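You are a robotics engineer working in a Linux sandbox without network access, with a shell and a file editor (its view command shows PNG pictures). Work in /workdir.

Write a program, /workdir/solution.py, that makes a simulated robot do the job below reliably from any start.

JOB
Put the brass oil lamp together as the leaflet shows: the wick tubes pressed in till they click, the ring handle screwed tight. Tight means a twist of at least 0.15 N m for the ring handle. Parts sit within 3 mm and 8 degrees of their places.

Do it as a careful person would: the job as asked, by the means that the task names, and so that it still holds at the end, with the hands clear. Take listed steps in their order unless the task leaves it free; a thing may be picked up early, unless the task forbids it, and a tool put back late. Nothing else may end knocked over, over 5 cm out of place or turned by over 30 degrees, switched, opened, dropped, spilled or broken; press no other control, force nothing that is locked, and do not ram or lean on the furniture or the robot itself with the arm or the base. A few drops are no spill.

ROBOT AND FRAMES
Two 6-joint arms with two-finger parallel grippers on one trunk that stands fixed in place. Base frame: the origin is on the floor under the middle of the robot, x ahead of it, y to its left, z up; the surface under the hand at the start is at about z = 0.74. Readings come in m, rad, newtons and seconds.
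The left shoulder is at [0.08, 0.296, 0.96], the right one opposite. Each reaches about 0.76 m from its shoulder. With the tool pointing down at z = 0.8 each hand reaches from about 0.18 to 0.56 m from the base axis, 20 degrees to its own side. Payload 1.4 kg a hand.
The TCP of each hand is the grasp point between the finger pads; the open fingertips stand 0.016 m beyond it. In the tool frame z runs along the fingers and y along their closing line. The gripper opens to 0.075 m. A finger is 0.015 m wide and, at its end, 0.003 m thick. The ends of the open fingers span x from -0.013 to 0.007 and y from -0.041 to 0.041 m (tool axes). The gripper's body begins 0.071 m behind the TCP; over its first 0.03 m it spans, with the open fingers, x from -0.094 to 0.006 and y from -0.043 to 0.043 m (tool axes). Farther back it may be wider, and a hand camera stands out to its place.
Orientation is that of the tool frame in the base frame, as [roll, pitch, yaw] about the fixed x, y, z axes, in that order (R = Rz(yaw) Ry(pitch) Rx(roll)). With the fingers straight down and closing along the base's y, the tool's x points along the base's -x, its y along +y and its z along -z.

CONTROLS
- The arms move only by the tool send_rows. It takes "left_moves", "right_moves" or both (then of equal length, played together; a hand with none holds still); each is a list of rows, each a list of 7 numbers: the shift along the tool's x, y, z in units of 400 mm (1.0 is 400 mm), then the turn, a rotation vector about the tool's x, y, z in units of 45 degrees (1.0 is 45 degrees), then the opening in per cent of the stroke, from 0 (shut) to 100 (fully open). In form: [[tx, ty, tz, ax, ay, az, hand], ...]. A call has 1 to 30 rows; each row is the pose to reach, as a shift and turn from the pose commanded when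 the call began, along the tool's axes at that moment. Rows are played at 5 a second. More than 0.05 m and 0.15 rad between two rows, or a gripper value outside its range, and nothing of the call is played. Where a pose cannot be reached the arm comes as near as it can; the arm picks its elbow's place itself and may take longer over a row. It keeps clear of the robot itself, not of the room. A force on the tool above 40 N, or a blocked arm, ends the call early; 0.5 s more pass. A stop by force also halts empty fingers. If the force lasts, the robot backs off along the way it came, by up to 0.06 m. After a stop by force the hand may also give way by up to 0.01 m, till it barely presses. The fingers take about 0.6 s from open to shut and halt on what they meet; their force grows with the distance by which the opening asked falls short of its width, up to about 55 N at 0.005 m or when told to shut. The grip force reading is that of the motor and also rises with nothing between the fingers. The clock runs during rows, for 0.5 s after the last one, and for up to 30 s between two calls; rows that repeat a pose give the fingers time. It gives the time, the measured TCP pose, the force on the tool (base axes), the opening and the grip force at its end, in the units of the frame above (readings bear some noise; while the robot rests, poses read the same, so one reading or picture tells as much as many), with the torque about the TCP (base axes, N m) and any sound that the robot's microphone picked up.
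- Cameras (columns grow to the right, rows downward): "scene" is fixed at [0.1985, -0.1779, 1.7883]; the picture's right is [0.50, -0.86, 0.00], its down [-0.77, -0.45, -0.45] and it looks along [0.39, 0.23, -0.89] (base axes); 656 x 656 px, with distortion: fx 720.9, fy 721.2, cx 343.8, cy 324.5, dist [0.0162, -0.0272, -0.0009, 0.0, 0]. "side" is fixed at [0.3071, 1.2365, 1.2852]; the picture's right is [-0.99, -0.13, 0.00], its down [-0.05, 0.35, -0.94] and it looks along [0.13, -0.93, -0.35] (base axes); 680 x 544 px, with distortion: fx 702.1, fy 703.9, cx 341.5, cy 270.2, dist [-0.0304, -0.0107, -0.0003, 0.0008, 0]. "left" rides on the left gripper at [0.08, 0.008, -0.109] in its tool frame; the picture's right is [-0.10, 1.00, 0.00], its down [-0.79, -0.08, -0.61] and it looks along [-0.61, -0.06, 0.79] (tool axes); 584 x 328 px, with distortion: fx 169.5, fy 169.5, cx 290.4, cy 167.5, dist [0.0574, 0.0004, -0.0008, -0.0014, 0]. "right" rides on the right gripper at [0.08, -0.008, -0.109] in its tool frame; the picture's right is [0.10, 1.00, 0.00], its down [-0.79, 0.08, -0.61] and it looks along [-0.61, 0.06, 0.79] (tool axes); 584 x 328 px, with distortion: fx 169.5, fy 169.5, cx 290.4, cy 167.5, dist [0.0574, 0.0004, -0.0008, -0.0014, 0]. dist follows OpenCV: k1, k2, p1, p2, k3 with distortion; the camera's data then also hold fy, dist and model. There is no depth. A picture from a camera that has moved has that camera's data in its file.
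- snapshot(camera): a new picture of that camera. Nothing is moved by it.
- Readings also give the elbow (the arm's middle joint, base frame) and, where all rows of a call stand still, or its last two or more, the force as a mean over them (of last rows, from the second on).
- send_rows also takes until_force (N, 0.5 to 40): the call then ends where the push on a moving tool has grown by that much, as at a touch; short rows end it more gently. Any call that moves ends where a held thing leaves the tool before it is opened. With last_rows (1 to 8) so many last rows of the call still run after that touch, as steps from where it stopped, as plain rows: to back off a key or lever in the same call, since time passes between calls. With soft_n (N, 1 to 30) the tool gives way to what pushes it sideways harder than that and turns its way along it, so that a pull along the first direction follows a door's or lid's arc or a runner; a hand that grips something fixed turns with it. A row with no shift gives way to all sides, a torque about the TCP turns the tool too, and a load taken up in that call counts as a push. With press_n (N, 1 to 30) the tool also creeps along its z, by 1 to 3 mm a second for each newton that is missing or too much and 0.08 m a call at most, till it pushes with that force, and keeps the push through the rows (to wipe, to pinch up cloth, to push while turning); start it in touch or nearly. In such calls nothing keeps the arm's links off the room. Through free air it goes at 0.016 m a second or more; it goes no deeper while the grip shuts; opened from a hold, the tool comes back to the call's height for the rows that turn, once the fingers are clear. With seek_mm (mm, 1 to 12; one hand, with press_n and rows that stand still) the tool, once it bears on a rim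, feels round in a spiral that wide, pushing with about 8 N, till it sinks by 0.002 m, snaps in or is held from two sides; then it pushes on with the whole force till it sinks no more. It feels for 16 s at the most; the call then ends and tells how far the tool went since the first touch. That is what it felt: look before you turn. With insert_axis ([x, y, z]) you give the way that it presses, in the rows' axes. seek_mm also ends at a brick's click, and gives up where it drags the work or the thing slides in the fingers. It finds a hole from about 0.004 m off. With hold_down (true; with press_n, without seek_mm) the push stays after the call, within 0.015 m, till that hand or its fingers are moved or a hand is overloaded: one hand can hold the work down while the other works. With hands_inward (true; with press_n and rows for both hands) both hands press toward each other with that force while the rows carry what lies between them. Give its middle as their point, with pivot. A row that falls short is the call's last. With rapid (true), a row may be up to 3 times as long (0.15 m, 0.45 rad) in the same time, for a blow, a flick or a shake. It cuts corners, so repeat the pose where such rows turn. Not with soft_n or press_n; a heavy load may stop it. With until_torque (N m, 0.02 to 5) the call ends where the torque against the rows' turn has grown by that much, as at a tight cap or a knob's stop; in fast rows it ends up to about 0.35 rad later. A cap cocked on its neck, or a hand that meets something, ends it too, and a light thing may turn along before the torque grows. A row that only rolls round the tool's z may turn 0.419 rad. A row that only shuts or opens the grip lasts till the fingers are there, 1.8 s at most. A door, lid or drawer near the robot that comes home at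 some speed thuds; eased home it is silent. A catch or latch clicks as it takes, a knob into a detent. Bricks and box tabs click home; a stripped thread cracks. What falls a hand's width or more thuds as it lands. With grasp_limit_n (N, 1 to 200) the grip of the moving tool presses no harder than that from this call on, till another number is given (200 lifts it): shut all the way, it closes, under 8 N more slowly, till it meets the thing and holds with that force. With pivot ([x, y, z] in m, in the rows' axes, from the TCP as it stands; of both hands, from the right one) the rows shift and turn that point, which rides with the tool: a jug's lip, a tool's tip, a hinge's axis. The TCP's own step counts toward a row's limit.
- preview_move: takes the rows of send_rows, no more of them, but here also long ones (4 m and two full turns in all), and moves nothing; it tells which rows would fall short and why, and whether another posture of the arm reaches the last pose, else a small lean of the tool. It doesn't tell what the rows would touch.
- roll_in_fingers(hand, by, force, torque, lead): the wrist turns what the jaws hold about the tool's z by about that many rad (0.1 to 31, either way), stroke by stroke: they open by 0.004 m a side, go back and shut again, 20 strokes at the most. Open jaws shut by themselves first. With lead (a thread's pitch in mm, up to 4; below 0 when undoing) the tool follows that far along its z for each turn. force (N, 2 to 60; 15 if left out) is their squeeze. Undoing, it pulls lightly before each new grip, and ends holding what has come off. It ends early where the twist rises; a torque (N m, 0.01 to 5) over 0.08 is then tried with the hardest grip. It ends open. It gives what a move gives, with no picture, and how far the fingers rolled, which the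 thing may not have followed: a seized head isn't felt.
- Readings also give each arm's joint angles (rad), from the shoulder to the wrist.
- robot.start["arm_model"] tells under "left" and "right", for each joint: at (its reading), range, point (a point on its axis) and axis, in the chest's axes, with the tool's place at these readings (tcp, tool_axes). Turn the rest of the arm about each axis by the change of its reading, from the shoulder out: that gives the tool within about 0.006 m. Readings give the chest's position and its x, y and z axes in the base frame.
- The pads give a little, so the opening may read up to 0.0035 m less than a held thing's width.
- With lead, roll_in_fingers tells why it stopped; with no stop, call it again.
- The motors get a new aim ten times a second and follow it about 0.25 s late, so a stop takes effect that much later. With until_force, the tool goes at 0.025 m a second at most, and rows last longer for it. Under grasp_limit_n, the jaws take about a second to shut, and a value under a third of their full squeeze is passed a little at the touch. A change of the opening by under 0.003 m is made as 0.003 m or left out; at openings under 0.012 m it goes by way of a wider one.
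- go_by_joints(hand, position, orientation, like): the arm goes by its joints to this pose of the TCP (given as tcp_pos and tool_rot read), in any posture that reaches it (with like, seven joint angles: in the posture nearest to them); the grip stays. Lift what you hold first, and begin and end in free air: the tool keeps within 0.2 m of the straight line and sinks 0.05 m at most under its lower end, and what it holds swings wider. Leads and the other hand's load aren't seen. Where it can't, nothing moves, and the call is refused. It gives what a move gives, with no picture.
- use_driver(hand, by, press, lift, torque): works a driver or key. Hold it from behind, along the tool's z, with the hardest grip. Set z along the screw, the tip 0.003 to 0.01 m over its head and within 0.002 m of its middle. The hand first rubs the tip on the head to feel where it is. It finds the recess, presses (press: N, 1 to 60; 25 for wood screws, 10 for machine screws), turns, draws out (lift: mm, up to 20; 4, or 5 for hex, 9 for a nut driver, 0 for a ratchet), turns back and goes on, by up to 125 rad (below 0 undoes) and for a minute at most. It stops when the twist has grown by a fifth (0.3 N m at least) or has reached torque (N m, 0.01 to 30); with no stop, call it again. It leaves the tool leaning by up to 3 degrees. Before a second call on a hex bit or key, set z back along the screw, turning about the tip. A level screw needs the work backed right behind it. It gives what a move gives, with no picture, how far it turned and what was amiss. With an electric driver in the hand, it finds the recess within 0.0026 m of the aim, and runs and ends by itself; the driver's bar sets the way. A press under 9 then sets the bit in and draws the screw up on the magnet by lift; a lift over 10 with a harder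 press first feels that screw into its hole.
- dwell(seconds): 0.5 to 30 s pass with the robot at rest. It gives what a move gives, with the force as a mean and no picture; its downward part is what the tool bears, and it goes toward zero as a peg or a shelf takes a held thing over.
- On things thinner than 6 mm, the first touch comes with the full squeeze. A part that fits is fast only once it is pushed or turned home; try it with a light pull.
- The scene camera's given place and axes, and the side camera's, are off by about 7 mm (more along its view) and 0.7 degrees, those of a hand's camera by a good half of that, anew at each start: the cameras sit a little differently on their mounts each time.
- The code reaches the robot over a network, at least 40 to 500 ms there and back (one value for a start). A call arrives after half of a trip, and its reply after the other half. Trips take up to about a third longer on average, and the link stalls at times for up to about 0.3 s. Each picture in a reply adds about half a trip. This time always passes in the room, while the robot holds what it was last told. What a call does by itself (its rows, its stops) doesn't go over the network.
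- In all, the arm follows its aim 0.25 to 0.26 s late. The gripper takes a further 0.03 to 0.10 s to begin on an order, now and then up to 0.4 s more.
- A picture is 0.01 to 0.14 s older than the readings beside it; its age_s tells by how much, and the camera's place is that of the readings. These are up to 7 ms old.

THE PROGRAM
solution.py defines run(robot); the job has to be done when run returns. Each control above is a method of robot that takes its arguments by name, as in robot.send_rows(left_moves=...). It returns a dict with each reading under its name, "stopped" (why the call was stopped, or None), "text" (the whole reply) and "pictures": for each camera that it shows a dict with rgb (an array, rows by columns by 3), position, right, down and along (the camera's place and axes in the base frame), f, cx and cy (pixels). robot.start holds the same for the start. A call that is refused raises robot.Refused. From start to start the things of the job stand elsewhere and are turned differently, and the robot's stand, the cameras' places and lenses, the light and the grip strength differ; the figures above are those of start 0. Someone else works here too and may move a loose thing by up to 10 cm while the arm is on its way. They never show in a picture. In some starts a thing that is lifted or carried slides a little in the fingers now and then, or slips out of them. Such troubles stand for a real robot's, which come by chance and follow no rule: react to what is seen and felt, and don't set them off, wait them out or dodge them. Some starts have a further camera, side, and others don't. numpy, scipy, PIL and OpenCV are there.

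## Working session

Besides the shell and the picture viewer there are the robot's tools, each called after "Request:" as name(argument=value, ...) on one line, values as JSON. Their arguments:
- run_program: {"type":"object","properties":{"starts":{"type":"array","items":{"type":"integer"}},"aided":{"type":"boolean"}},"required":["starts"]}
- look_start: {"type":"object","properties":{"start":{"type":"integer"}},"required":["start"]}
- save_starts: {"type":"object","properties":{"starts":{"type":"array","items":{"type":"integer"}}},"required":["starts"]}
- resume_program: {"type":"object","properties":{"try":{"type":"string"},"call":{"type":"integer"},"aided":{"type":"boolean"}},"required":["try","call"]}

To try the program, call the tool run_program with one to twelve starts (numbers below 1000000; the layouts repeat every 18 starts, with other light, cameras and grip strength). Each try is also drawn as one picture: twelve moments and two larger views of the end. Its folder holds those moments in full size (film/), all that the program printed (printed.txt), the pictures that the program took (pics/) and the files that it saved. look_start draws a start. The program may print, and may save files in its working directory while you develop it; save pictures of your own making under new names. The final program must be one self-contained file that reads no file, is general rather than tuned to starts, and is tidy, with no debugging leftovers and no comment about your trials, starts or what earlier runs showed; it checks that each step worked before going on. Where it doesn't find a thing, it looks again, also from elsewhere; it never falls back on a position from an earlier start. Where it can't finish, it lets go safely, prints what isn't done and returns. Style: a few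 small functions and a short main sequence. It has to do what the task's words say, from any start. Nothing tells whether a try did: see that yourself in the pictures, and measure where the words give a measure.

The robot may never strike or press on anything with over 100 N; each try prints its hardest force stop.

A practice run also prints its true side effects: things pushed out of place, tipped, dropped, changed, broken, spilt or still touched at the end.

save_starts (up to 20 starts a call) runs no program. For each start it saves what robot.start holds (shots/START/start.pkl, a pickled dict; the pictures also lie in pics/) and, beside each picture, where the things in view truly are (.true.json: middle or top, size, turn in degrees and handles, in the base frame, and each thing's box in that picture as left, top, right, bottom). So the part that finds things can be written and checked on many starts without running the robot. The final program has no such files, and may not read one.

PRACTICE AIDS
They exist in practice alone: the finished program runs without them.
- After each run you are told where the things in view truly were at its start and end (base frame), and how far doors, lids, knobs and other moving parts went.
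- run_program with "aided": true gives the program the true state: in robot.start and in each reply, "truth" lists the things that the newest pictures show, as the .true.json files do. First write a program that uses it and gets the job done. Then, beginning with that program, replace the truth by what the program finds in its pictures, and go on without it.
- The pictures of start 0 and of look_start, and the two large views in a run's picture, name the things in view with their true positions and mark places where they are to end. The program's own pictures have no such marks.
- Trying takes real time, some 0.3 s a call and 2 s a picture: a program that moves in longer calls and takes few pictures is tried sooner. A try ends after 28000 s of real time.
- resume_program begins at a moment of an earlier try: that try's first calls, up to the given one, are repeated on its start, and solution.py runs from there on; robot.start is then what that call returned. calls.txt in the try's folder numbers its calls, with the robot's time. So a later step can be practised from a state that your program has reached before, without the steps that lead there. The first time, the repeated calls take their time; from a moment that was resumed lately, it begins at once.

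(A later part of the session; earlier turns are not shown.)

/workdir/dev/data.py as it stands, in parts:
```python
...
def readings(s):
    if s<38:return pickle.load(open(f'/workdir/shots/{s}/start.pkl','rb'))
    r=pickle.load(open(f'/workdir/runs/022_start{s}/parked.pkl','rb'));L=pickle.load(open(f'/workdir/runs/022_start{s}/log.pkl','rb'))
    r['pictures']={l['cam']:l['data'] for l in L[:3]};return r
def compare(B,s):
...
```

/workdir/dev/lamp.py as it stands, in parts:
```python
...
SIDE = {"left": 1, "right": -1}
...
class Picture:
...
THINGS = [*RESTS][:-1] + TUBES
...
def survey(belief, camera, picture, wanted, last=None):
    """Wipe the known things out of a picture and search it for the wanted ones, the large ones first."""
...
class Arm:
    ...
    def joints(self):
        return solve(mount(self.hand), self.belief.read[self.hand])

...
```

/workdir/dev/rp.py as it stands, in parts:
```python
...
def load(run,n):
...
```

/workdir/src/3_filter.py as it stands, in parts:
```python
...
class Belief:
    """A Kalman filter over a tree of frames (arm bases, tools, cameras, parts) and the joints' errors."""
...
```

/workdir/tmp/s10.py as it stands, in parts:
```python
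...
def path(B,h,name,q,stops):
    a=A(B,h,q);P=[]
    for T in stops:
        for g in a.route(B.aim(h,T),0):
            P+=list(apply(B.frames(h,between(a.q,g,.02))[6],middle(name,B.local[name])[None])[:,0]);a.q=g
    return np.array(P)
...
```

```bash
cd /workdir; cat src/7_job.py
```

```text
# ---------------------------------------------------------------- looking, taking and setting down

def overview(belief, arms):
    """Find all things: with the scene camera, and what that does not show with the hands' cameras."""
    for arm in arms.values():
        arm.park()
    loose = [name for name in PARTS if name in belief.parts and belief.parent[name] is None]
    for name in loose:
        belief.loosen(name, doubt(belief, name, belief[name], 3, 3))
    verdicts = arm.look("scene")
    for name in [name for name in loose if verdicts[name] < 0]:
        if name == "foot" and mounted(belief, "stem"):
            find_lamp(belief, arm.picture)
        else:
            belief.lose(name)
    survey(belief, "scene", arm.picture, THINGS)
    belief.table = belief.table or table_room(belief, arm.picture)
    for arm in arms.values():
        arm.look()
    for bearing, hand in product((-0.7, 0, -0.35, 0.4), SIDE):
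        if not {*PARTS} <= {*belief.parts}:
            belief.unknown = [UNSEEN]
            arms[hand].go_over(mount(hand) @ spin(2, bearing * SIDE[hand]) @ shift(0.27, 0, 0) @ DOWN, 0.04)
            arms[hand].look()
            survey(belief, hand, arms[hand].picture, THINGS)
            arms[hand].park()
    belief.unknown = []


def call_up(arms, hand, opening):
    """The arm that is to work, the other one being out of its way."""
    arms[PARTNER[hand]].park()
    arms[hand].opening = opening
    return arms[hand]


def inspect(belief, arms, name, slope):
    """Bring the nearer hand's camera close to a part, so that it looks down by about that slope."""
    point = middle(name, belief[name])
    arm = call_up(arms, min(SIDE, key=lambda hand: norm(point - mount(hand)[:3, 3])), 0)
    posture = viewpoint(belief, arm.hand, point, lambda line: 1 - 3 * (line[:, 2] + slope) ** 2,
                        [belief.joints[PARTNER[arm.hand]]], [name], max(2.4 * shape_of(name).radius, 0.12))
    if posture is None:
        raise Trouble(f"no hand gets a view of the {name}")
    arm.travel(posture)
    return arm


def refind(belief, arm, name):
    """Search for a loose part afresh, near where it was thought to be."""
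    last = belief[name]
    belief.parts.remove(name)
    arm.look()
    survey(belief, arm.hand, arm.picture, [name], last)
    if name not in belief.parts:
        belief.lose(name)
        raise Trouble(f"the {name} is not where it was seen")


def sliding(belief, name):
    """How a part may have moved: a held one in the pads, a mounted one round its axis, a loose one on the table."""
    if belief.parent[name] in SIDE:
        return adjoint(inv(belief.local[name])) @ spread(1, 0.2, 1, 0.3, 2, 0.3) + spread(0, 0, 0, 0, 0, 2)
    return spread(0.2, 0.2, 0.2, 0.2, 0.2, 2) if belief.parent[name] else doubt(belief, name, belief[name], 1, 2)


def missing(belief, watchers, names):
    """Look till these parts are seen, each time allowing that they have moved more. Returns those that aren't."""
    for allowance in (0.5, 3, 8):
        for name in names:
            belief.loosen(name, allowance * sliding(belief, name))
        verdicts = [arm.look() for arm in watchers]
        names = [name for name in names if sum(verdict[name] for verdict in verdicts) < 0]
        if not names or allowance > 1 and not all(belief.parent[name] for name in names):
            break  # a loose part that isn't near may be anywhere
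    return names


def confirm(belief, watchers, *names):
    for name in missing(belief, watchers, names):
        raise Trouble(f"the {name} is not where it should be")


def take(belief, arms, name, targets, rise):
    """Look closely at a part and pick it up, if it can be so that it can come down on one of the targets."""
    if name not in belief.parts:
        raise Trouble(f"the {name} is not found")
    for _ in range(2):
        before = middle(name, belief[name])
        refind(belief, inspect(belief, arms, name, 0.75), name)
        if norm(middle(name, belief[name]) - before) < 0.04:
            break
    grasp = plan(belief, name, belief[name], targets, rise)[1]
    if grasp is None:
        raise Trouble(f"no hand can take the {name}")
    hand, hold, T = grasp
    arm, tool = call_up(arms, hand, hold.opening / 1000), inv(belief[name]) @ T
    early = 0.004 * (apply(T, hand_balls(arm.opening)[:, :3])[:, 2].min() < TABLE + 0.009)
    arm.go_over(T, HOVER)
    for attempt in range(3):
        if missing(belief, [arm], [name]) and (not attempt or arm.look()[name] < -1):
            raise Trouble(f"the {name} is not where it should be")
        miss = (arm.pose - belief[name] @ tool)[:3, 3]
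        if attempt == 2 or norm(miss[:2]) < 0.003 and -0.0025 < miss[2] < 0.002 + early:
            break
        arm.approach(belief[name] @ tool, 0.04, 0.0025, early=early)
    if not -4 < 1000 * arm.grip(0) - hold.width < 4 + hold.skew / 3:
        arm.grip(hold.opening / 1000)
        raise Trouble(f"the fingers did not get the {name}")
    lift(belief, arm, name, hold)
    return arm, hold


def lift(belief, arm, name, hold):
    """Take in that the fingers have a part between them and bear it, and lift it."""
    belief.attach(name, arm.hand)
    belief.loosen(name, adjoint(inv(belief.local[name])) @ spread(0.7, 3, 0.7, 3, 3, 3) * (1 + hold.skew / 20))
    for z in [0] if hold.skew else [-20, 20]:
        belief.constrain(name, arm.hand, np.array([0, 0, hold.height + z]) / 1000, np.array([0, 1, 0]), 0, 0.0004)
    mass, centre = WEIGHTS[kind(name)]
    arm.held_width, arm.taken_from, T = belief.width[arm.hand], belief[name], arm.pose
    belief.load[arm.hand] = mass, apply(belief.local[name], np.array([[0, 0, centre / 1000]]))[0]
    arm.slide(raised(T, HOVER))
    arm.look()


def let_go(belief, arm, name, parent, opening, rise):
    """Hand the weight over, open the fingers and lift them away."""
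    q, (mass, centre) = arm.joints, belief.load[arm.hand]
    for share in (0.5, 0):
        belief.load[arm.hand] = share * mass, centre
        arm.goto(arm.command(q))
    arm.trim, arm.pull = np.zeros((2, 6))
    arm.relax()
    belief.attach(name, parent)
    arm.grip(opening)
    arm.rise(rise)


def set_down(belief, arm, name, T, opening):
    """Bring the tool to a pose at which the held part rests on the table, and leave it there."""
    arm.go_over(T, HOVER)
    belief.loosen(name, sliding(belief, name))
    arm.look()
    T = raised(T, TABLE - lowest(name, T @ belief.local[name]))
    arm.approach(raised(T, 0.015), 0.03, 0.008)
    arm.slide(raised(T, -0.003), 0.005)
    let_go(belief, arm, name, None, opening, HOVER)
    T = settled(name, belief[name])
    belief.put(name, T, doubt(belief, name, T, 8, 8))
    if arm.look()[name] < 0:
        refind(belief, arm, name)


def set_aside(belief, arm, name, targets=None):
    opening = min(arm.held_width + 0.02, 0.075)
    set_down(belief, arm, name, choose_aside(belief, arm.hand, name, arm.taken_from, opening, targets), opening)


def bring(belief, arms, name, targets, rise):
    """Pick a part up so that it can come down on one of the targets, by way of a better place if need be.
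    Returns the arm, the tool's pose at the target and the opening for letting go."""
    for attempt in range(4):
        arm, hold = take(belief, arms, name, targets, rise)
        score, T = best_turn(belief, arm.hand, targets, inv(belief.local[name]), rise, releasing(hold), belief.solids())
        if score > -1.2 - attempt and not hold.skew:
            return arm, T, hold.release / 1000
        set_aside(belief, arm, name, targets)
    raise Trouble(f"no hold brings the {name} to its place")


# ---------------------------------------------------------------- the steps of the job

Seat = namedtuple("Seat", "parent pose depth")  # on what and where a part sits, and how far it slides down to there
ROD = 0.194
SEATS = {"stem": 0.035, "font": 0.105, "cover": 0.161, "ring": 0.191}  # heights on the foot; the ring's before screwing
SCREWED = 0.186


def tool_for(belief, name, part, like):
    """The tool's pose that has the held part at `part`, turned about its axis so as to be nearest to `like`."""
    M = inv(part) @ like @ belief.local[name]
    return part @ spin(2, np.arctan2(M[1, 0] - M[0, 1], M[0, 0] + M[1, 1])) @ inv(belief.local[name])


def stand_foot(belief, arms):
    """Clear a spot that both hands reach, and stand the foot there."""
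    belief.spot = choose_spot(belief)
    for name in PARTS[1:]:
        if name in belief.parts and elbow_room(belief, name, belief.spot) < 0:
            set_aside(belief, take(belief, arms, name, belief[name], HOVER)[0], name)
    if "foot" not in belief.parts or norm(belief["foot"][:3, 3] - belief.spot) > 0.02:
        arm, T, opening = bring(belief, arms, "foot", shift(*belief.spot), HOVER)
        set_down(belief, arm, "foot", T, opening)
    belief.spot = belief["foot"][:3, 3]
    if max(screwing_leeway(belief, hand, belief.spot) for hand in SIDE) < 0.04:
        raise Trouble("the foot stands out of reach")


def mounted(belief, name):
    return name in belief.parts and belief.parent[name] in PARTS


def free_seats(belief, name):
    if name not in TUBES:
        return [Seat("foot", shift(0, 0, SEATS[name]), ROD - SEATS[name])]
    taken = [belief.local[tube][:3, 3] for tube in TUBES if mounted(belief, tube)]
    return [Seat("font", socket @ shift(0, 0, -0.01), 0.01) for socket in SOCKETS
            if all(norm(socket[:3, 3] - place) > 0.03 for place in taken)]


def offset(belief, name, seat):
    return (inv(seat.pose) @ belief.relation(name, seat.parent)[0])[:3, 3]


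def over(belief, arm, seat, height):
    """The tool's pose that has the held part that high over a seat."""
    return raised(tool_for(belief, belief.held(arm.hand), belief[seat.parent] @ seat.pose, arm.pose), height)


def watch(belief, arms, arm, seat):
    """Bring the free hand's camera to where it sees what the working hand's camera can't judge."""
    helper, T = arms[PARTNER[arm.hand]], over(belief, arm, seat, seat.depth)
    across = np.cross(T[:3, 1], [0, 0, 1]) / norm(T[:2, 1])
    postures = np.r_[arm.column(T, 0.003, -seat.depth)[::3], arm.column(T, 0.03)[::2]]
    posture = viewpoint(belief, helper.hand, raised(belief[seat.parent] @ seat.pose, seat.depth)[:3, 3],
                        lambda line: (1 - (line @ across) ** 2) * (1 - line[:, 2] ** 2), postures, [], 0.12)
    if posture is not None:
        helper.opening = 0
        helper.travel(posture)
    return [arm, helper]


def enter(belief, watchers, name, seat):
    """Centre the held part over the rod or socket and lower it; till it is seen to go on, aim a little aside."""
    arm, depth = watchers[0], seat.depth
    belief.loosen(name, sliding(belief, name))
    for side, aside in enumerate((0, 0.001, 0.0015, 0.0015)):
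        aim = seat._replace(pose=seat.pose @ spin(2, 2.1 * side) @ shift(aside, 0, 0))
        for attempt in range(4):
            confirm(belief, watchers, name, seat.parent)
            if attempt == 3 or attempt and norm(offset(belief, name, aim)[:2]) < 0.001:
                break
            T = over(belief, arm, aim, depth + (0.005 if attempt else 0.009))
            arm.approach(T, 0.021, 0.0008, belief.local[name][:3, 3])
        arm.slide(over(belief, arm, aim, max(depth - 0.012, -0.006)), 0.004)
        missing(belief, watchers[1:], [name])
        x, y, z = offset(belief, name, seat)
        print("   entered", offset(belief, name, seat) * 1000, depth, file=open("pics.txt", "a"))#DEV
        if z < max(0.0024, depth - 0.005) and np.hypot(x, y) < 0.0035:
            return
        arm.slide(over(belief, arm, aim, depth + 0.02))
    arm.rise(0.03)
    raise Trouble(f"the {name} does not go on")


def lower(belief, arm, name, seat):
    """Slide the held part down to its seat."""
    for height in np.arange(-0.006, offset(belief, name, seat)[2] - 0.007, 0.03)[::-1]:
        arm.slide(over(belief, arm, seat, height), 0.008)
        if offset(belief, name, seat)[2] > height + 0.015:
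            arm.slide(over(belief, arm, seat, seat.depth + 0.02))
            raise Trouble(f"the {name} sticks")


def check_seated(belief, watchers, name, seat, turn):
    belief.add(name, seat.pose @ spin(2, turn), spread(0.4, 0.4, 3, 0.7, 0.7, 6), seat.parent)
    if missing(belief, watchers, [name]) or offset(belief, name, seat)[2] > (0.008 if name in TUBES else 0.004):
        belief.lose(name)
        raise Trouble(f"the {name} does not sit in its place")
    print("   seated", offset(belief, name, seat) * 1000, file=open("pics.txt", "a"))#DEV
    belief.constrain(name, seat.parent, np.zeros(3), np.array([0, 0, 1]), seat.pose[2, 3], 0.0004)


def sits(belief, arms, name, seat):
    """Look from the side whether a part that was lost is in this seat, turned any way."""
    perhaps, L = name + " perhaps", spread(1.5, 1.5, 3, 1, 1, 10)
    belief.add(perhaps, seat.pose, L, seat.parent)
    try:
        arm = inspect(belief, arms, perhaps, 0.4)
    finally:
        belief.parts.remove(perhaps)
    arm.look()
    T, hidden = belief[perhaps], belief.cover(arm.hand, arm.picture, name, "leaflet")
    score, U = best(matched(belief, name, arm.hand, arm.picture, T @ turn, L, hidden) for turn in TURNS[:18:2])
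    print("   sits", score, file=open("pics.txt", "a"))#DEV
    if score > 0.62:
        check_seated(belief, [arm], name, seat, gap(T, U)[5])
    return score > 0.62


def fit(belief, arms, name):
    """Take a part, lead it onto the rod or into a socket, slide it down and leave it there."""
    seats = free_seats(belief, name)
    if mounted(belief, name) or name in belief.lost and any(sits(belief, arms, name, seat) for seat in seats):
        return
    targets = np.array([belief[seat.parent] @ seat.pose for seat in seats])
    arm, T, opening = bring(belief, arms, name, targets, seats[0].depth + 0.03)
    seat = seats[norm((targets - T)[:, :3, 3], axis=1).argmin()]
    if arm.look("scene")["foot"] < -1:
        raise Trouble("the foot has been moved")
    arm.go_over(T, seat.depth + 0.03)
    watchers = watch(belief, arms, arm, seat)
    enter(belief, watchers, name, seat)
    lower(belief, arm, name, seat)
    let_go(belief, arm, name, seat.parent, opening, seat.depth + 0.03)
    check_seated(belief, watchers, name, seat, gap(seat.pose, belief.local[name])[5])


def begin(belief, arms, name):
    if not mounted(belief, name):
        stand_foot(belief, arms)
    fit(belief, arms, name)


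def push(belief, arm, tip):
    """Push down with a point of the tool, harder and harder, till just after something clicks."""
    touch, posture, floor = solve(mount(arm.hand), arm.sent), arm.joints, arm.pose[2, 3] - 0.012
    before = belief.clicks
    for force in range(4, 23, 3):
        lead, clicked = weight_torques(posture, (force / 9.81, tip))[1] / arm.STIFFNESS, belief.clicks > before
        arm.play([chain(mount(arm.hand), touch + lead)[6]] * 3)
        if clicked or arm.pose[2, 3] < floor:
            break
    arm.follow([touch], 0.01)


def plug(belief, arms, name):
    """Stand a tube in a socket and press on its wick with the shut fingers till it clicks."""
    fit(belief, arms, name)
    if belief.clicks > TUBES.index(name):
        return
    tools = [shift(0, 0, 0.038) @ spin(1, rad(lean)) @ DOWN @ shift(0, 0, -0.016) for lean in (-10, -25)]
    options = [(*best_turn(belief, hand, belief[name], tool, 0.03, 0, belief.solids([name])), hand, k)
               for hand in SIDE for k, tool in enumerate(tools)]
    score, T, hand, _ = max(options, key=lambda option: option[0] - 0.3 * option[3])
    if score == -np.inf:
        raise Trouble(f"no hand can press the {name}")
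    arm, tool, tip = call_up(arms, hand, 0), inv(belief[name]) @ T, np.array([0, 0, 0.016])
    arm.go_over(T, 0.03)
    for _ in range(2):
        confirm(belief, [arm], "font")
        arm.approach(raised(belief[name] @ tool, 0.005), 0.025, 0.001, tip)
    arm.slide(raised(belief[name] @ tool, -0.002), 0.004)
    push(belief, arm, tip)
    arm.rise(0.03)
    if belief.clicks <= TUBES.index(name):
        belief.lose(name)
        raise Trouble(f"the {name} did not click")


def tighten(arm):
    """Turn on in small steps. Returns whether the twist has become far more than the 0.15 N m asked for."""
    twists = []
    while len(twists) < 3 or np.mean(twists[-3:]) < 0.42 and len(twists) < 35 and arm.joints[5] > -1.95:
        arm.roll(-0.02, 0.05)
        twists.append(arm.reply[arm.hand + "_moment"][2])
    print("   twist", twists, file=open("pics.txt", "a"))#DEV
    return np.mean(twists[-3:]) > 0.33


def wind(belief, arm, name):
    """Turn the ring by half turns, its loop flat between the fingers. Returns whether it has become tight."""
    for _ in range(14):
        if not 0.003 < arm.grip(0) < 0.011:
            return False
        tight = not arm.roll(min(-1.25 - arm.joints[5], 0), 0.07, until_torque=0.12) and tighten(arm)
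        turn = np.arctan2(*(inv(belief["foot"]) @ arm.pose)[1::-1, 0])
        belief.put(name, shift(0, 0, SCREWED) @ spin(2, turn), spread(0.4, 0.4, 3, 0.7, 0.7, 4), "foot")
        if tight:
            return True
        arm.grip(0.075)
        arm.roll(np.pi * (arm.joints[5] < -1.12), 0.14)
    return False


def screw(belief, arms, name):
    """Stand the ring on the rod, screw it tight and see that it has come down on the cover."""
    fit(belief, arms, name)
    arm = call_up(arms, max(SIDE, key=lambda hand: screwing_leeway(belief, hand, belief["foot"][:3, 3])), 0.075)
    turns = np.arctan2(*belief[name][1::-1, 0]) + np.array([0, np.pi])
    turn = turns[abs(belief.aim(arm.hand, screwing_pose(belief["foot"][:3, 3], turns))[:, 5] - 0.35).argmin()]
    arm.go_over(screwing_pose(belief["foot"][:3, 3], turn), 0.015)
    for _ in range(2):
        confirm(belief, [arm], "foot")
        arm.approach(screwing_pose(belief["foot"][:3, 3], turn), 0.015, 0.001, FLANGE[:3, 3] * [1, 0, 0])
    tight = wind(belief, arm, name)
    arm.relax()
    arm.grip(0.075)
    arm.rise(0.04)
    if not tight or missing(belief, [arm], [name]) or belief.local[name][2, 3] > SCREWED + 0.003:
        belief.lose(name)
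        raise Trouble("the ring is not screwed tight")
    print("   strokes", belief.local[name][:3, 3], file=open("pics.txt", "a"))#DEV


def clear_hands(belief, arms):
    """Lay down what a hand holds, and take both hands out of the way."""
    for arm in sorted(arms.values(), key=lambda arm: (bool(belief.held(arm.hand)), RNG.random())):
        if name := belief.held(arm.hand):
            set_aside(belief, arm, name)
        elif arm.pose[2, 3] < TABLE + 0.1:
            arm.rise(HOVER)
        arm.park()


def persist(belief, arms, step, *names):
    """Do a step; after a mishap, look at everything again and start it anew. Returns whether it is done."""
    for attempt in range(7):
        try:
            if attempt or belief.table is None:
                clear_hands(belief, arms)
                overview(belief, arms)
            step(belief, arms, *names)
            return True
        except Exception as trouble:  # also a refused call, or a calculation without a result
            if not isinstance(trouble, Trouble): import traceback; traceback.print_exc()#DEV
            print(trouble)
    return False


def run(robot):
    belief = Belief(robot.start)
    arms = {hand: Arm(robot, belief, hand) for hand in SIDE}
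    steps = [(begin, "stem"), (fit, "font"), *((plug, tube) for tube in TUBES), (fit, "cover"), (screw, "ring")]
    while steps and persist(belief, arms, *steps[0]):
        del steps[0]
    undone = [name for _, name in steps]
    if not persist(belief, arms, clear_hands):
        undone.append("hands clear")
    print("Not done: " + ", ".join(undone) if undone else "The lamp is put together.")
```

```bash
cd /workdir; cat dev/pm.py; ls runs/040_start201; cat runs/040_start201/calls.txt | cut -c1-160 | sed -n 1,10p; cat tmp/d1.py; cat dev/data.py
```

```text
import sys,glob,cv2,numpy as np
# usage: pm.py run cols width n n n   (raw pictures of a run by number)
run=sorted(glob.glob(f'/workdir/runs/{sys.argv[1]}*'))[0];cols=int(sys.argv[2]);W=int(sys.argv[3]);ims=[]
for n in sys.argv[4:]:
    f=glob.glob(f'{run}/pics/{int(n):03d}_*.png')[0];im=cv2.imread(f);im=(255*(im/255.)**.8).astype(np.uint8)
    if 'scene' in f:im=im[:370]
    im=cv2.resize(im,None,fx=W/im.shape[1],fy=W/im.shape[1],interpolation=cv2.INTER_AREA);cv2.putText(im,n,(5,20),0,.7,(0,255,255),2);ims.append(im)
H=max(i.shape[0] for i in ims);ims=[np.pad(i,((0,H-i.shape[0]),(0,0),(0,0))) for i in ims]
while len(ims)%cols:ims.append(ims[0]*0)
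cv2.imwrite('/workdir/tmp/a.png',np.vstack([np.hstack(ims[i:i+cols]) for i in range(0,len(ims),cols)]))
calls.txt
film
film.png
pics
printed.txt
solution.py
1 3.7 s send_rows
2 6.6 s send_rows
3 7.1 s snapshot
4 10.0 s snapshot
5 10.9 s snapshot
6 14.4 s send_rows
7 14.9 s snapshot
8 19.2 s send_rows
9 22.6 s send_rows
10 23.1 s snapshot
import sys,time;sys.path.insert(0,'dev')
from data import *
ims=[]
for s in map(int,sys.argv[1:]):
    r=readings(s);B=Belief(r);t=time.time();p=Picture(r['pictures']['scene'])
    survey(B,'scene',p,THINGS)
    print(s,'%.0fs'%(time.time()-t),compare(B,s),'|',' '.join('%.2f'%sh for n,c,sh,z in B.trace if c==1),flush=True)
    ims.append(cv2.resize(outline_all(B,'scene',p,p.data['rgb'][:,:,::-1].copy()),(400,400),interpolation=cv2.INTER_AREA))
ims+=[0*ims[0]]*(-len(ims)%4)
cv2.imwrite('tmp/a%s.png'%sys.argv[1],np.vstack([np.hstack(ims[i:i+4]) for i in range(0,len(ims),4)]))
from dbg import *
def readings(s):
    if s<38:return pickle.load(open(f'/workdir/shots/{s}/start.pkl','rb'))
    r=pickle.load(open(f'/workdir/runs/022_start{s}/parked.pkl','rb'));L=pickle.load(open(f'/workdir/runs/022_start{s}/log.pkl','rb'))
    r['pictures']={l['cam']:l['data'] for l in L[:3]};return r
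def compare(B,s):
    T=true_parts(s);out=[]
    for n in THINGS:
        if n not in B.parts:out.append(n+':MISSING');continue
        if n in('leaflet','board'):
            t=[t for t in all_truth(s) if n in t['name']]
            if t:
                c=B[n]@[0,.0965*(n=='leaflet'),0,1];a=(np.degrees(np.arctan2(B[n][1,0],B[n][0,0]))-t[0]['yaw']+90)%180-90
                out.append('%s:%d/%d'%(n[:2],norm(c[:2]-t[0]['centre'][:2])*1000,a))
            continue
        d,k=min((norm(middle(n,B[n])-middle(n,T[k])),k) for k in T if kind(k)==kind(n))
        a=np.degrees(np.arccos(np.clip(B[n][:3,2]@T[k][:3,2],-1,1)))
        if n=='font':a=(np.degrees(gap(B[n],T[k])[5])+60)%120-60
        out.append('%s:%d/%d%s'%(n[:2],d*1000,a,'!!!' if d>.035 or abs(a)>20 else ''))
    return ' '.join(out)
def outline_all(B,cam,p,im):
    for n in B.parts:
        m=p.coarse(p.draw(p.blank(),shape_of(n),B.relation(n,cam+' camera')[0])).astype(np.uint8)
        cv2.drawContours(im,cv2.findContours(m,cv2.RETR_LIST,cv2.CHAIN_APPROX_NONE)[0],-1,(255,0,255),1)
    return im
```

View /workdir/runs/040_start201/pics/004_scene.png

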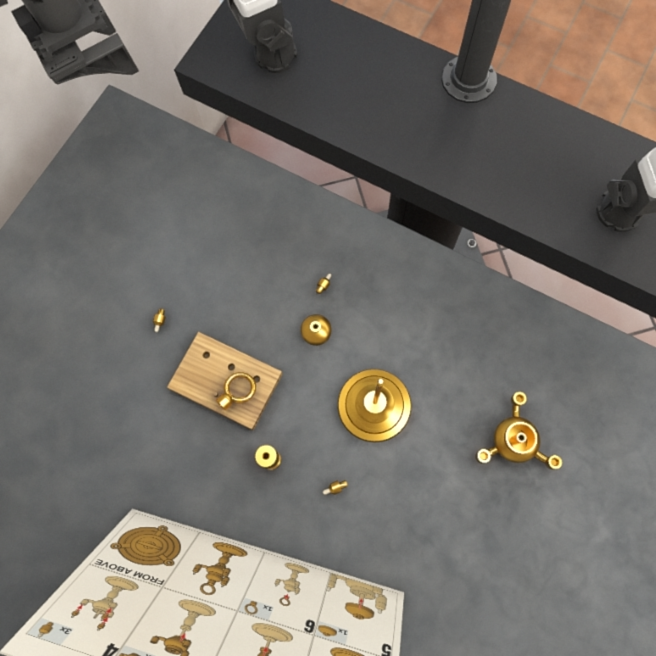

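```bash
cd /workdir; cat src/2_vision.py; cat runs/040_start201/pics/004_scene.json; cat dev/dbg.py | head -60
```

```text
# ---------------------------------------------------------------- matching outlines to a picture

class Picture:
    FINE = 3  # masks have this many cells for each pixel

    def __init__(self, data):
        self.data, rgb = data, data["rgb"].astype(np.float32)
        self.size = np.array(rgb.shape[1::-1])
        self.pose = pose(np.array([data["right"], data["down"], data["along"]]).T, data["position"])
        few = rgb[::3, ::3].reshape(-1, 3)
        level = few.mean(1)
        grey = (np.ptp(few, axis=1) < 0.3 * level + 4) & (level > 30) & (level < 240)
        cast = np.median(few[grey] / level[grey, None], 0) if grey.any() else np.ones(3, np.float32)
        self.rgb = np.where(rgb.min(2, keepdims=True) > 250, rgb, rgb / cast)
        r, g, b = cv2.split(cv2.GaussianBlur(self.rgb, (0, 0), 0.5))
        self.colour = (0.6 * r + 0.4 * g - b) / (np.minimum(r, 200) + 12)
        hue = np.clip(((g - b) / (abs(r - b) + 1) - 0.3) / 0.15, 0, 1) * np.clip((r - g + 14) / 8, 0, 1)
        self.brass = np.clip((self.colour - 0.14) / 0.24, 0, 1) * np.maximum(hue, np.clip(self.colour * 10 - 5, 0, 1))
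        self.light = (r + g + b) / 3
        self.layers = np.dstack([self.rgb @ np.float32([0.6, 0.4, -1]), self.rgb.mean(2), self.brass])

    def paper(self):
        """Where there is something light that is printed on."""
        light = ((self.light > 1.45 * np.percentile(self.light, 35)) & (self.colour < 0.2)).astype(np.float32)
        sheet = cv2.morphologyEx(light, cv2.MORPH_CLOSE, disc(30))
        return sheet * np.clip(cv2.blur((sheet - light) * self.brass, (121, 121)) * 50, 0, 1)

    def glare(self, size):
        """Where brass mirrors a lamp: white patches beside it, of that radius at least."""
        white = cv2.morphologyEx((self.light > 225).astype(np.uint8), cv2.MORPH_CLOSE, disc(size))
        return cv2.morphologyEx(white, cv2.MORPH_OPEN, disc(size)) * cv2.dilate(self.brass, disc(4 * size)) > 0.7

    def coarse(self, mask, margin=0):
        """A fine mask as one of pixels, grown by a margin."""
        share = cv2.resize(mask * 255, tuple(self.size), interpolation=cv2.INTER_AREA)
        return cv2.dilate(share, disc(margin)) > 127

    def erase(self, where, brass=0):
        self.layers[..., 2] = self.brass = np.where(where, brass, self.brass).astype(np.float32)

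    def discount(self, board):
        """Where the wooden board is, only what is yellower than its wood counts as brass."""
        inside = self.coarse(board)
        if inside.sum() > 50:
            wood = min(np.percentile(self.colour[inside], 40), 0.45)
            self.erase(self.coarse(board, 4), self.brass * np.clip((self.colour - wood - 0.04) / 0.12, 0, 1))

    def pixels(self, Y):
        """Where points given in the camera's axes show."""
        d = self.data
        x, y = (np.clip(Y[..., k] / np.maximum(Y[..., 2], 1e-3), -3, 3) for k in (0, 1))
        r2 = np.minimum(x * x + y * y, (self.size[0] / d["f"]) ** 2 * 0.36)
        k1, k2, p1, p2 = d["dist"][:4]
        g = 1 + k1 * r2 + k2 * r2 * r2
        return np.stack([d["f"] * (x * g + 2 * p1 * x * y + p2 * (r2 + 2 * x * x)) + d["cx"],
                         d["fy"] * (y * g + p1 * (r2 + 2 * y * y) + 2 * p2 * x * y) + d["cy"]], -1)

    def flow(self, A, X):
        """How the pixels of a body's points move with each of its six small motions."""
        Y = apply(A, X)
        J = np.stack([(self.pixels(Y + 1e-5 * e) - self.pixels(Y)) * 1e5 for e in A[:3, :3].T], -1)
        return np.concatenate([J, np.cross(X[:, None], J)], -1)

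    def blank(self):
        return np.zeros(self.size[::-1] * self.FINE, np.uint8)

    def draw(self, mask, shape, A):
        Y = apply(A, shape.points)
        U = np.round(((self.pixels(Y) + 0.5) * self.FINE - 0.5) * 8).astype(np.int32)
        for band in shape.bands:
            ahead = band[Y[band, 2] > 0.02]
            if len(ahead) > 2:
                cv2.fillConvexPoly(mask, cv2.convexHull(U[ahead]), 1, 8, 3)
        return mask

    def draw_balls(self, mask, Y, radii):
        t = np.arange(12) * np.pi / 6
        for centre, radius in zip(Y, radii):
            if centre[2] > radius + 0.01:
                rim = centre + radius * np.c_[np.cos(t), np.sin(t), 0 * t] @ np.linalg.svd([centre])[2][::-1]
                cv2.fillConvexPoly(mask, (self.pixels(rim) * self.FINE).astype(np.int32), 1)

    def outline(self, shape, A, hidden):
        """Points of the shape's outline that `hidden` leaves free: place, pixel, normal, stuff."""
        facing = shape.normals @ inv(A)[:3, 3] - shape.offsets
        k = np.flatnonzero(facing[shape.faces[:, 0]] * facing[shape.faces[:, 1]] < 0)
        ends = apply(A, shape.points[shape.edges[k]])
        along = np.diff(self.pixels(ends), axis=1)[:, 0]
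        count = (norm(along, axis=1) / 1.5 + k * 0.618 % 1).astype(int) * (ends[..., 2].min(1) > 0.05)
        i = np.repeat(np.arange(len(k)), count)
        t = ((np.arange(len(i)) - (np.cumsum(count) - count)[i] + 0.5) / count[i])[:, None]
        X = shape.points[shape.edges[k[i], 0]] * (1 - t) + shape.points[shape.edges[k[i], 1]] * t
        u, n = self.pixels(apply(A, X)), along[i, ::-1] * [1, -1] / norm(along[i], axis=1)[:, None]
        outward = self.pixels(apply(A, X + 1e-4 * shape.normals[shape.faces[k[i]]].sum(1))) - u
        n *= np.sign((outward * n).sum(1))[:, None]
        free, own = ((u > 3) & (u < self.size - 4)).all(1), self.draw(self.blank(), shape, A)
        for mask, step in (own, 0.9), (own, 2.2), (hidden, -1), (hidden, 0.9), (hidden, 2.2):
            cell = np.clip(((u + n * step + 0.5) * self.FINE).astype(int), 0, self.size * self.FINE - 1)
            free &= mask[cell[:, 1], cell[:, 0]] == 0
        kinds = shape.kinds[k[i]]
        free &= (kinds == BRASS) | (kinds == DARK) & (X[:, 2] > np.where(X[:, 0] > 0, -0.045, -0.03))
        return X[free], u[free], n[free], kinds[free]

    def likeness(self, shape, A, hidden):
        """How much more brass there is within a shape than round it, and how light its white parts are."""
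        own, seen = self.draw(self.blank(), shape, A), ~self.coarse(hidden)
        inside, around = self.coarse(own) & seen, self.coarse(own, 4) & ~self.coarse(own, 1) & seen
        if inside.sum() < max(20, 0.04 * own.sum()) or not around.any():
            return 0.0
        bonus = 0.0
        if WHITE in shape.kinds:
            inside &= ~self.coarse(self.draw(self.blank(), Shape(WICK), A))
            u = self.pixels(apply(A, np.array([[[0, 0, 0.032], [0, 0, 0.034]]])))
            bonus = np.clip(sample(self.light, u).max() / np.median(self.light[around]) - 1, 0, 0.4) / 2 - 0.15
            bonus -= 0.2 * sample(self.brass, u).min()
        return self.brass[inside].sum() / (inside.sum() + 1) - self.brass[around].mean() + bonus

    def edges(self, u, n, kinds, reach):
        """How far out along each normal an edge of that stuff lies, and whether one was found."""
        s = np.arange(-reach - 2.5, reach + 2.6, 0.5)
        yellow, light, brass = np.moveaxis(sample(self.layers, u[:, None] + n[:, None] * s[:, None]), -1, 0)
        steps = np.stack([yellow[:, :-2] - yellow[:, 2:], 0.7 * (light[:, :-2] - light[:, 2:])], -1)
        kinds, s = kinds[:, None], s[5:-5]
        strength = np.hypot(np.maximum(steps[..., 0], 0) * (kinds != DARK), steps[..., 1])
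        mid, fall = strength[:, 4:-4], steps[:, 4:-4, 1]
        inner, outer = np.maximum(brass[:, 1:-9], brass[:, 3:-7]), np.minimum(brass[:, 9:-1], brass[:, 10:])
        bright = (light[:, 3:-7] > 1.3 * light[:, 9:-1]) & (fall > 10)
        shiny = 0.5 * bright * (outer < 0.2) * (light[:, 3:-7] > 200)
        fitting = np.where(kinds == DARK, (fall < -2) * (inner < 0.5) * 50 / (light[:, 2:-8] + 20),
                           np.maximum(np.clip((inner - outer - 0.35) / 0.4, 0, 1), shiny))
        peak = (mid >= strength[:, 3:-5]) & (mid > strength[:, 5:-3]) & (mid > np.where(kinds == DARK, 2, 4))
        score = peak * fitting * mid ** 0.3 * np.exp(-0.5 * (s / reach) ** 2)
        best, rows = score.argmax(1), np.arange(len(u))
        near = steps[rows[:, None], best[:, None] + np.arange(1, 8)]
        weight = (near * near[:, 3:4]).sum(2)
        weight = np.maximum(weight - 0.35 * weight[:, 3:4], 0)
        return s[best] + weight @ np.arange(-1.5, 2, 0.5) / (weight.sum(1) + 1e-9), score[rows, best] > 0

    def search(self, u, n, J):
        """Random search for the deviation (in standard units) that lays an outline round brass."""
        mean, spread = np.zeros(6), np.eye(6) * 1.7
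        for tries in (3000, 800, 600, 600, 400, 400, 400):
            x = RNG.multivariate_normal(mean, spread, tries)
            blur = float(np.clip(np.sqrt(np.einsum("pam,mn,pan->p", J, spread, J).mean()) / 6, 0.6, 3))
            brass, U = cv2.GaussianBlur(self.brass, (0, 0), blur), u + np.tensordot(x, J, (1, 2))
            score = (sample(brass, U - n * (blur + 0.7)) - sample(brass, U + n * (blur + 0.7))).mean(1)
            top = x[np.argsort(0.004 * (x * x).sum(1) - score)[:30]]
            mean = top[:10].mean(0)
            spread = (top - mean).T @ (top - mean) / 26 + 0.14 * spread
        return mean

    def match(self, shape, A, L, hidden):
        """Fit a shape expected at A @ motion(L @ z), z being standard normal. Returns z, the information
        about it, the share of the outline that lies on edges and the number of its points in view."""
        z, bias, information, share = np.zeros(6), 0.0, np.zeros((6, 6)), 0.0
        for reach in (None, 3, 2, 1.5, 1.5):
            B = A @ motion(L @ z)
            X, u, n, kinds = self.outline(shape, B, hidden)
            if len(u) < 14:
                return z, 0 * information, 0.0, 0
            J = self.flow(B, X) @ L
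            if reach is None:
                some = RNG.permutation(np.flatnonzero(kinds == BRASS))[:120]
                if len(some) > 8 and np.sqrt((J ** 2).sum((1, 2)).mean()) > 1.2:
                    z = self.search(u[some], n[some], J[some])
                continue
            d, found = self.edges(u, n, kinds, reach)
            H, step = np.c_[np.einsum("pa,pam->pm", n, J), np.full(len(u), 0.15)], np.zeros(7)
            for _ in range(5):
                miss = d - 0.15 * bias - H @ step
                w = found / (1 + (miss / (0.3 * reach)) ** 2) / (0.35 + len(u) / 300)
                S = H.T @ (H * w[:, None])
                step = np.linalg.solve(S + np.eye(7), H.T @ (w * (d - 0.15 * bias)) - np.r_[z, bias])
            z, bias, share = z + step[:6], bias + step[6], (found & (abs(miss) < 0.8)).mean()
            information = S[:6, :6] - np.outer(S[6, :6], S[6, :6]) / (S[6, 6] + 1)
        return z, information, share, len(u)


def disc(radius):
    return cv2.getStructuringElement(cv2.MORPH_ELLIPSE, (2 * round(radius) + 1,) * 2)


def lookup(image, U):
    cell = np.clip(U + 0.5, 0, np.array(image.shape[::-1]) - 1).astype(int)
    return image[cell[..., 1], cell[..., 0]]


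def sample(image, U):
    return cv2.remap(image, U.astype(np.float32), None, cv2.INTER_LINEAR, borderMode=cv2.BORDER_REPLICATE)


{"position": [0.6414, 0.1382, 1.7308], "right": [-0.4699, 0.8827, 0.0], "down": [0.8479, 0.4514, -0.2779], "along": [-0.2453, -0.1306, -0.9606], "f": 634.1, "cx": 343.8, "cy": 324.5, "fy": 634.4, "dist": [0.0162, -0.0272, -0.0009, 0.0, 0], "model": "radial", "age_s": 0.076}import lamp,pickle,json,glob,cv2,numpy as np
from lamp import *
np.set_printoptions(precision=4,suppress=True,linewidth=170)
NAME={'lamp foot':'foot','lamp stem':'stem','oil font':'font','font cover':'cover','wick tube':'tube','ring handle':'ring'}
def all_truth(s):
    T={}
    for f in glob.glob(f'/workdir/shots/{s%18}/pics/*.true.json'):
        for t in json.load(open(f))['things']:T[(t['name'],tuple(t['centre']))]=t
    return [T[k] for k in sorted(T)]
def truepose(t):
    k=NAME[t['name']];R=shift(*t['centre'])@spin(2,rad(t['yaw']))
    if k=='tube':return R@spin(1,np.pi/2)@shift(0,0,-.019)
    if k=='ring':return R@spin(0,rad(t['tilt']))@shift(0,0,-.033)
    if k=='font':R=R@spin(2,-np.pi/2)@shift(-.015,0,0)
    R[2,3]=.74;return R
def true_parts(s):
    out={};i=0
    for t in all_truth(s):
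        if t['name'] in NAME:
            k=NAME[t['name']]
            if k=='tube':i+=1;k=f'tube {i}'
            out[k]=truepose(t)
    return out
def prior(k,s=4):
    k=k.split()[0]
    return {'tube':spread(.2,s,s,6,.5,.1),'ring':spread(s,2,s,5,5,5),'font':spread(s,s,.1,.1,.1,3)}.get(k,spread(s,s,.1,.1,.1,.1))
def overlay(B,cam,p,S=2,gamma=.75):
    im=cv2.resize((255*(p.data['rgb'][:,:,::-1]/255.)**gamma).astype(np.uint8),None,fx=S,fy=S,interpolation=cv2.INTER_CUBIC)
    shapes={n:shape_of(n) for n in B.parts}|{h:finger_shape(B.width[h]) for h in SIDE}
    for n in list(B.parts)+([cam] if cam in SIDE else []):
        X,u,nn,k=p.outline(shapes[n],B.relation(n,cam+' camera')[0],B.cover(cam,p,n,'leaflet'))
        if not len(u):continue
        d,ok=p.edges(u,nn,k,1.5)
        for a,o in zip(u,ok&(abs(d)<.8)):cv2.circle(im,tuple(np.round(((a+.5)*S-.5)*8).astype(int)),7 if S>1 else 4,(0,255,0) if o else (0,0,255),-1,16,3)
    return im
def brief(B):
    s=' '.join('%s:%d/%.2f/%.1f'%(n.replace('ube ',''),c,sh,z) for n,c,sh,z in B.trace if c);B.trace.clear();return s
```

```bash
cd /workdir; cat src/3_filter.py
```

```text
# ---------------------------------------------------------------- what is where

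def spread(*deviations):
    """A square root of the covariance for shifts in millimetres and turns in degrees."""
    return np.diag(np.r_[np.array(deviations[:3]) / 1000, rad(deviations[3:])])


def root(covariance):
    values, vectors = np.linalg.eigh(covariance)
    return vectors * np.sqrt(np.maximum(values, 1e-14))


class Belief:
    """A Kalman filter over a tree of frames (arm bases, tools, cameras, parts) and the joints' errors."""
    WOBBLE = spread(0.7, 0.7, 0.7, 0.15, 0.15, 0.15)

    def __init__(self, readings):
        self.trace = []#DEV
        self.parent, self.local, self.slots, self.P = {}, {}, {}, np.zeros((0, 0))
        self.joints, self.read, self.width, self.errors, self.parts = {}, {}, {}, {}, []
        self.given, self.load = {}, {hand: (0.0, np.zeros(3)) for hand in SIDE}
        self.unknown, self.lost, self.table, self.spot, self.clicks = [UNSEEN], set(), None, None, 0
        for hand in SIDE:
            self.put(hand + " base", mount(hand), spread(9, 6, 5, 0.5, 0.5, 0.5))
            self.put(hand, np.eye(4), self.WOBBLE, hand + " arm")
            self.errors |= {hand + " offset": np.zeros(6), hand + " sag": np.array([0, 0, 0, 0.012, 0.019, 0])}
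            self.reset(hand + " offset", np.diag([12, 15, 15, 45, 25, 35]) / 1000)
            self.reset(hand + " sag", np.diag([0, 2, 3, 8, 8, 8]) / 1000)
            self.follow(hand, readings)
            self.given[hand] = inv(self.read[hand]) @ Picture(readings["pictures"][hand]).pose
            self.put(hand + " camera", self.given[hand], spread(2.5, 2.5, 4.5, 0.3, 0.3, 0.3), hand)
        self.put("scene camera", Picture(readings["pictures"]["scene"]).pose, spread(5, 5, 10, 0.5, 0.5, 0.5))

    def reset(self, name, L):
        if name not in self.slots:
            self.slots[name] = slice(len(self.P), len(self.P) + 6)
            self.P = np.pad(self.P, (0, 6))
        self.P[self.slots[name]] = self.P[:, self.slots[name]] = 0
        self.loosen(name, L)

    def loosen(self, name, L):
        self.P[self.slots[name], self.slots[name]] += L @ L.T

    def put(self, name, T, L, parent=None):
        self.parent[name], self.local[name] = parent, T
        self.reset(name, L)

    def follow(self, hand, readings):
        """Take in an arm's readings; what was learnt about its wobble fades as its posture changes."""
        a, side = readings[hand + "_joint angles"], SIDE[hand]
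        q = np.array([-side * a[0], a[1], a[3], a[4], side * (a[5] - np.pi / 2), side * a[6]])
        keep = np.exp(-norm(q - self.joints.get(hand, q)) / 0.8)
        self.joints[hand], self.width[hand] = q, readings[hand + "_grip_width"]
        self.read[hand] = pose(Rotation.from_euler("xyz", readings[hand + "_tool_rot"]).as_matrix(),
                               readings[hand + "_tcp_pos"])
        self.local[hand] = motion(keep * gap(np.eye(4), self.local[hand]))
        self.P[self.slots[hand]] *= keep
        self.P[:, self.slots[hand]] *= keep
        self.loosen(hand, np.sqrt(1 - keep ** 2) * self.WOBBLE)

    def bent(self, hand, q):
        return self.errors[hand + " offset"] + self.errors[hand + " sag"] * sum(weight_torques(q, self.load[hand]))

    def frames(self, hand, q):
        """Where the links truly are when the joints read q."""
        return chain(self.local[hand + " base"], q + self.bent(hand, q))

    def aim(self, hand, T):
        """What the joints read when the tool truly is at T."""
        q = solve(self.local[hand + " base"], T @ inv(self.local[hand]))
        return q - self.bent(hand, q)

    def locate(self, name):
        """A frame's pose, and its motion in the room for each unit of the filter's state."""
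        if name is None:
            return np.eye(4), np.zeros((6, len(self.P)))
        if name.endswith(" arm"):
            hand = name.split()[0]
            q, G = self.joints[hand], self.locate(hand + " base")[1]
            F = self.frames(hand, q)
            axes = np.stack([adjoint(f)[:, 3 + k] for f, k in zip(F, AXES)], 1)
            G[:, self.slots[hand + " offset"]] = axes
            G[:, self.slots[hand + " sag"]] = axes * sum(weight_torques(q, self.load[hand]))
            return F[6] @ inv(chain(mount(hand), q)[6]) @ self.read[hand], G
        T, G = self.locate(self.parent[name])
        T = T @ self.local[name]
        G[:, self.slots[name]] += adjoint(T)
        return T, G

    def __getitem__(self, name):
        return self.locate(name)[0]

    def relation(self, name, other):
        """A frame's pose in another one, and how the state moves it along its own axes."""
        (T, G), (U, H) = self.locate(name), self.locate(other)
        return inv(U) @ T, adjoint(inv(T)) @ (G - H)

    def attach(self, name, parent):
        """From now on the part moves with that frame."""
        F = np.eye(len(self.P))
        self.local[name], F[self.slots[name]] = self.relation(name, parent)
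        self.parent[name], self.P = parent, F @ self.P @ F.T

    def correct(self, H, miss):
        """Take in that H @ state equals `miss`, with noise of size one."""
        gain = self.P @ H.T @ inv(H @ self.P @ H.T + np.eye(len(H)))
        self.P -= gain @ H @ self.P
        self.P = (self.P + self.P.T) / 2
        for name, slot in self.slots.items():
            if name in self.errors:
                self.errors[name] = self.errors[name] + gain[slot] @ miss
            else:
                self.local[name] = self.local[name] @ motion(gain[slot] @ miss)

    def constrain(self, name, other, point, direction, distance, tolerance):
        """Take in how far a point of a part lies along a direction of another frame."""
        A, H = self.relation(name, other)
        d = A[:3, :3].T @ direction
        miss = distance - (A[:3, :3] @ point + A[:3, 3]) @ direction
        self.correct(np.r_[d, np.cross(point, d)][None] @ H / tolerance, np.array([miss / tolerance]))

    def add(self, name, T, L, parent=None):
        self.put(name, T, L, parent)
        self.parts += [name] * (name not in self.parts)

    def lose(self, name):
        """A part may now be anywhere; the arms still keep off its last place."""
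        if self.parent[name] not in SIDE:
            self.unknown += [(self[name] @ T, size + [0, 0, 0, 0.015]) for T, size in shape_of(name).solids]
        self.parts = [part for part in self.parts if part != name]
        self.lost.add(name)

    def shape(self, name):
        return finger_shape(self.width[name]) if name in SIDE else shape_of(name)

    def cover(self, camera, picture, *but):
        """A mask of what the arms and the other things cover in a picture."""
        mask, view = picture.blank(), inv(self[camera + " camera"])
        for name in {*self.parts, *SIDE} - {*but, "board"}:
            picture.draw(mask, self.shape(name), view @ self[name])
        for hand in SIDE.keys() - {camera}:
            centres, radii = arm_balls(self.frames(hand, self.joints[hand]), hand_balls(0)[-7:])
            picture.draw_balls(mask, apply(view, centres), radii + 0.005)
        return mask

    def observe(self, name, camera, picture):
        """Match one thing in a picture. The verdict is 1 if it is there, 0 if one can't tell, else below 0."""
        (A, H), shape = self.relation(name, camera + " camera"), self.shape(name)
        slack = adjoint(shift(*shape.middle)) @ spread(*np.full(3, 0.08 + 0.6 * norm(A[:3, 3])), 0.1, 0.1, 0.1)
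        L = root(H @ self.P @ H.T + slack @ slack.T)
        hidden = self.cover(camera, picture, name, "leaflet")
        z, information, share, count = picture.match(shape, A, L, hidden)
        self.trace.append((name, count, share, norm(z)))#DEV
        plain = share > (0.45 if count > 30 else 0.55)
        if norm(z) > 6 or not (plain or share > 0.3 and picture.likeness(shape, A @ motion(L @ z), hidden) > 0.75):
            return (-2 if share < 0.15 else -0.5) if count > 30 else -0.5 * (count > 18 and share < 0.1)
        W = root(information)
        miss = np.linalg.lstsq(W, z + information @ z, rcond=1e-6)[0]
        W = W.T @ inv(L)
        whiten = inv(np.linalg.cholesky(np.eye(6) + W @ slack @ slack.T @ W.T))
        self.correct(whiten @ W @ H, whiten @ miss)
        return 1

    def take_in(self, camera, picture):
        """Match the fingers and then the things, those that look largest first. Returns the verdicts."""
        eye, verdicts = camera + " camera", Counter()
        if camera in SIDE:
            self.read[camera] = picture.pose @ inv(self.given[camera])
            if not self.held(camera):
                self.observe(camera, camera, picture)
        places = {name: middle(name, self.relation(name, eye)[0]) for name in self.parts if name != "leaflet"}
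        for name in sorted(places, key=lambda name: (name != "board") * norm(places[name]) / shape_of(name).radius):
            if places[name][2] > 0.3 * norm(places[name]):
                verdicts[name] = self.observe(name, camera, picture)
            if name == "board":
                picture.discount(picture.draw(picture.blank(), shape_of(name), self.relation(name, eye)[0]))
        return verdicts

    def held(self, hand):
        return next((name for name in self.parts if self.parent[name] == hand), None)

    def solids(self, but=()):
        return self.unknown + [(self[name] @ T, size) for name in self.parts if name not in but
                                and self.parent[name] not in SIDE for T, size in shape_of(name).solids]

    def balls(self, hand, width, load):
        balls, name = hand_balls(width), self.held(hand)
        balls[:, 3] += 0.04 * np.maximum(norm(balls[:, [0, 2]], axis=1) - 0.02, 0)
        points = apply(self.local[name], shape_of(name).points[::11]) if load and name else np.zeros((0, 3))
        return np.r_[np.pad(points, ((0, 0), (0, 1))), balls]

    def clearance(self, hand, q, width, solids, load=False, partner=None):
        """The least gap between the arm (with its load) and the room, for each posture."""
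        frames = self.frames(hand, q)
        centres, radii = arm_balls(frames, self.balls(hand, width, load))
        own = centres[..., :-12, :] @ frames[1][..., :3, :3] + inv(frames[1])[..., None, :3, 3]
        least = np.minimum((centres[..., 2] - TABLE - radii).min(-1),
                           (distance(own, *UPPER_ARM) - radii[:-12]).min(-1))
        least = np.minimum(least, (inv(frames[0]) @ frames[4])[..., 0, 3] - 0.09)  # the wrist keeps off the first axis
        for T, size in solids + KEEP_OUT:
            least = np.minimum(least, (distance(centres, T, size) - radii).min(-1))
        other = PARTNER[hand]
        for posture in [self.joints[other]] if partner is None else partner:
            others, sizes = arm_balls(self.frames(other, posture), self.balls(other, self.width[other], True))
            squares = (centres ** 2).sum(-1)[..., None] + (others ** 2).sum(-1) - 2 * centres @ others.T
            least = np.minimum(least, (np.sqrt(abs(squares)) - radii[:, None] - sizes).min((-1, -2)))
        return least
```

```bash
cd /workdir; cat > tmp/d5.py <<'E'
import sys,time;sys.path.insert(0,'dev')
from data import *
def pic(run,n):
    f=glob.glob(f'/workdir/runs/{run}/pics/{n:03d}_*.json')[0];d=json.load(open(f))
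    d['rgb']=cv2.imread(f[:-4]+'png')[:,:,::-1].copy();return d
run,s=sys.argv[1],int(sys.argv[1].split('start')[1])
for n in map(int,sys.argv[2:]):
  for rep in range(2):
    r=readings(38+(s-38)%18 if (s-38)%18<12 else s%18);r['pictures']['scene']=pic(run,n)
    B=Belief(r);t=time.time();p=Picture(r['pictures']['scene'])
    for h in SIDE:B.joints[h]=np.array([SIDE[h]*1.5,0,1,0,0,0.])
    survey(B,'scene',p,THINGS)
    print(n,'%.0fs'%(time.time()-t),compare(B,s),'|',' '.join('%s %.2f'%(n,sh) for n,c,sh,z in B.trace if c==1),flush=True)
E
python tmp/d5.py 040_start201 4 87 120; cd dev; python pm.py 040_start201 2 656 4 87 120
```

```text
4 2s fo:3/0 bo:7/0 fo:4/0 ring:MISSING cover:MISSING stem:MISSING tube 1:MISSING tube 2:MISSING tube 3:MISSING | leaflet 0.35 foot 0.98 board 0.92 font 0.82 ring 0.00
4 2s fo:3/0 bo:7/0 fo:4/0 ring:MISSING cover:MISSING stem:MISSING tube 1:MISSING tube 2:MISSING tube 3:MISSING | leaflet 0.37 foot 0.98 board 0.93 font 0.82 ring 0.00
87 2s fo:196/0!!! bo:6/0 fo:6/0 ring:MISSING cover:MISSING stem:MISSING tube 1:MISSING tube 2:MISSING tube 3:MISSING | leaflet 0.42 foot 0.88 board 0.93 font 0.79 ring 0.00
87 2s fo:195/0!!! bo:5/0 fo:6/0 ring:MISSING cover:MISSING stem:MISSING tube 1:MISSING tube 2:MISSING tube 3:MISSING | leaflet 0.45 foot 0.89 board 0.93 font 0.81 ring 0.00
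120 2s fo:195/0!!! bo:5/0 fo:6/0 ring:MISSING cover:MISSING stem:MISSING tube 1:MISSING tube 2:MISSING tube 3:MISSING | leaflet 0.34 foot 0.88 board 0.93 font 0.80 ring 0.00
120 2s fo:195/0!!! bo:5/0 fo:6/0 ring:MISSING cover:MISSING stem:MISSING tube 1:MISSING tube 2:MISSING tube 3:MISSING | leaflet 0.42 foot 0.89 board 0.93 font 0.80 ring 0.00
```

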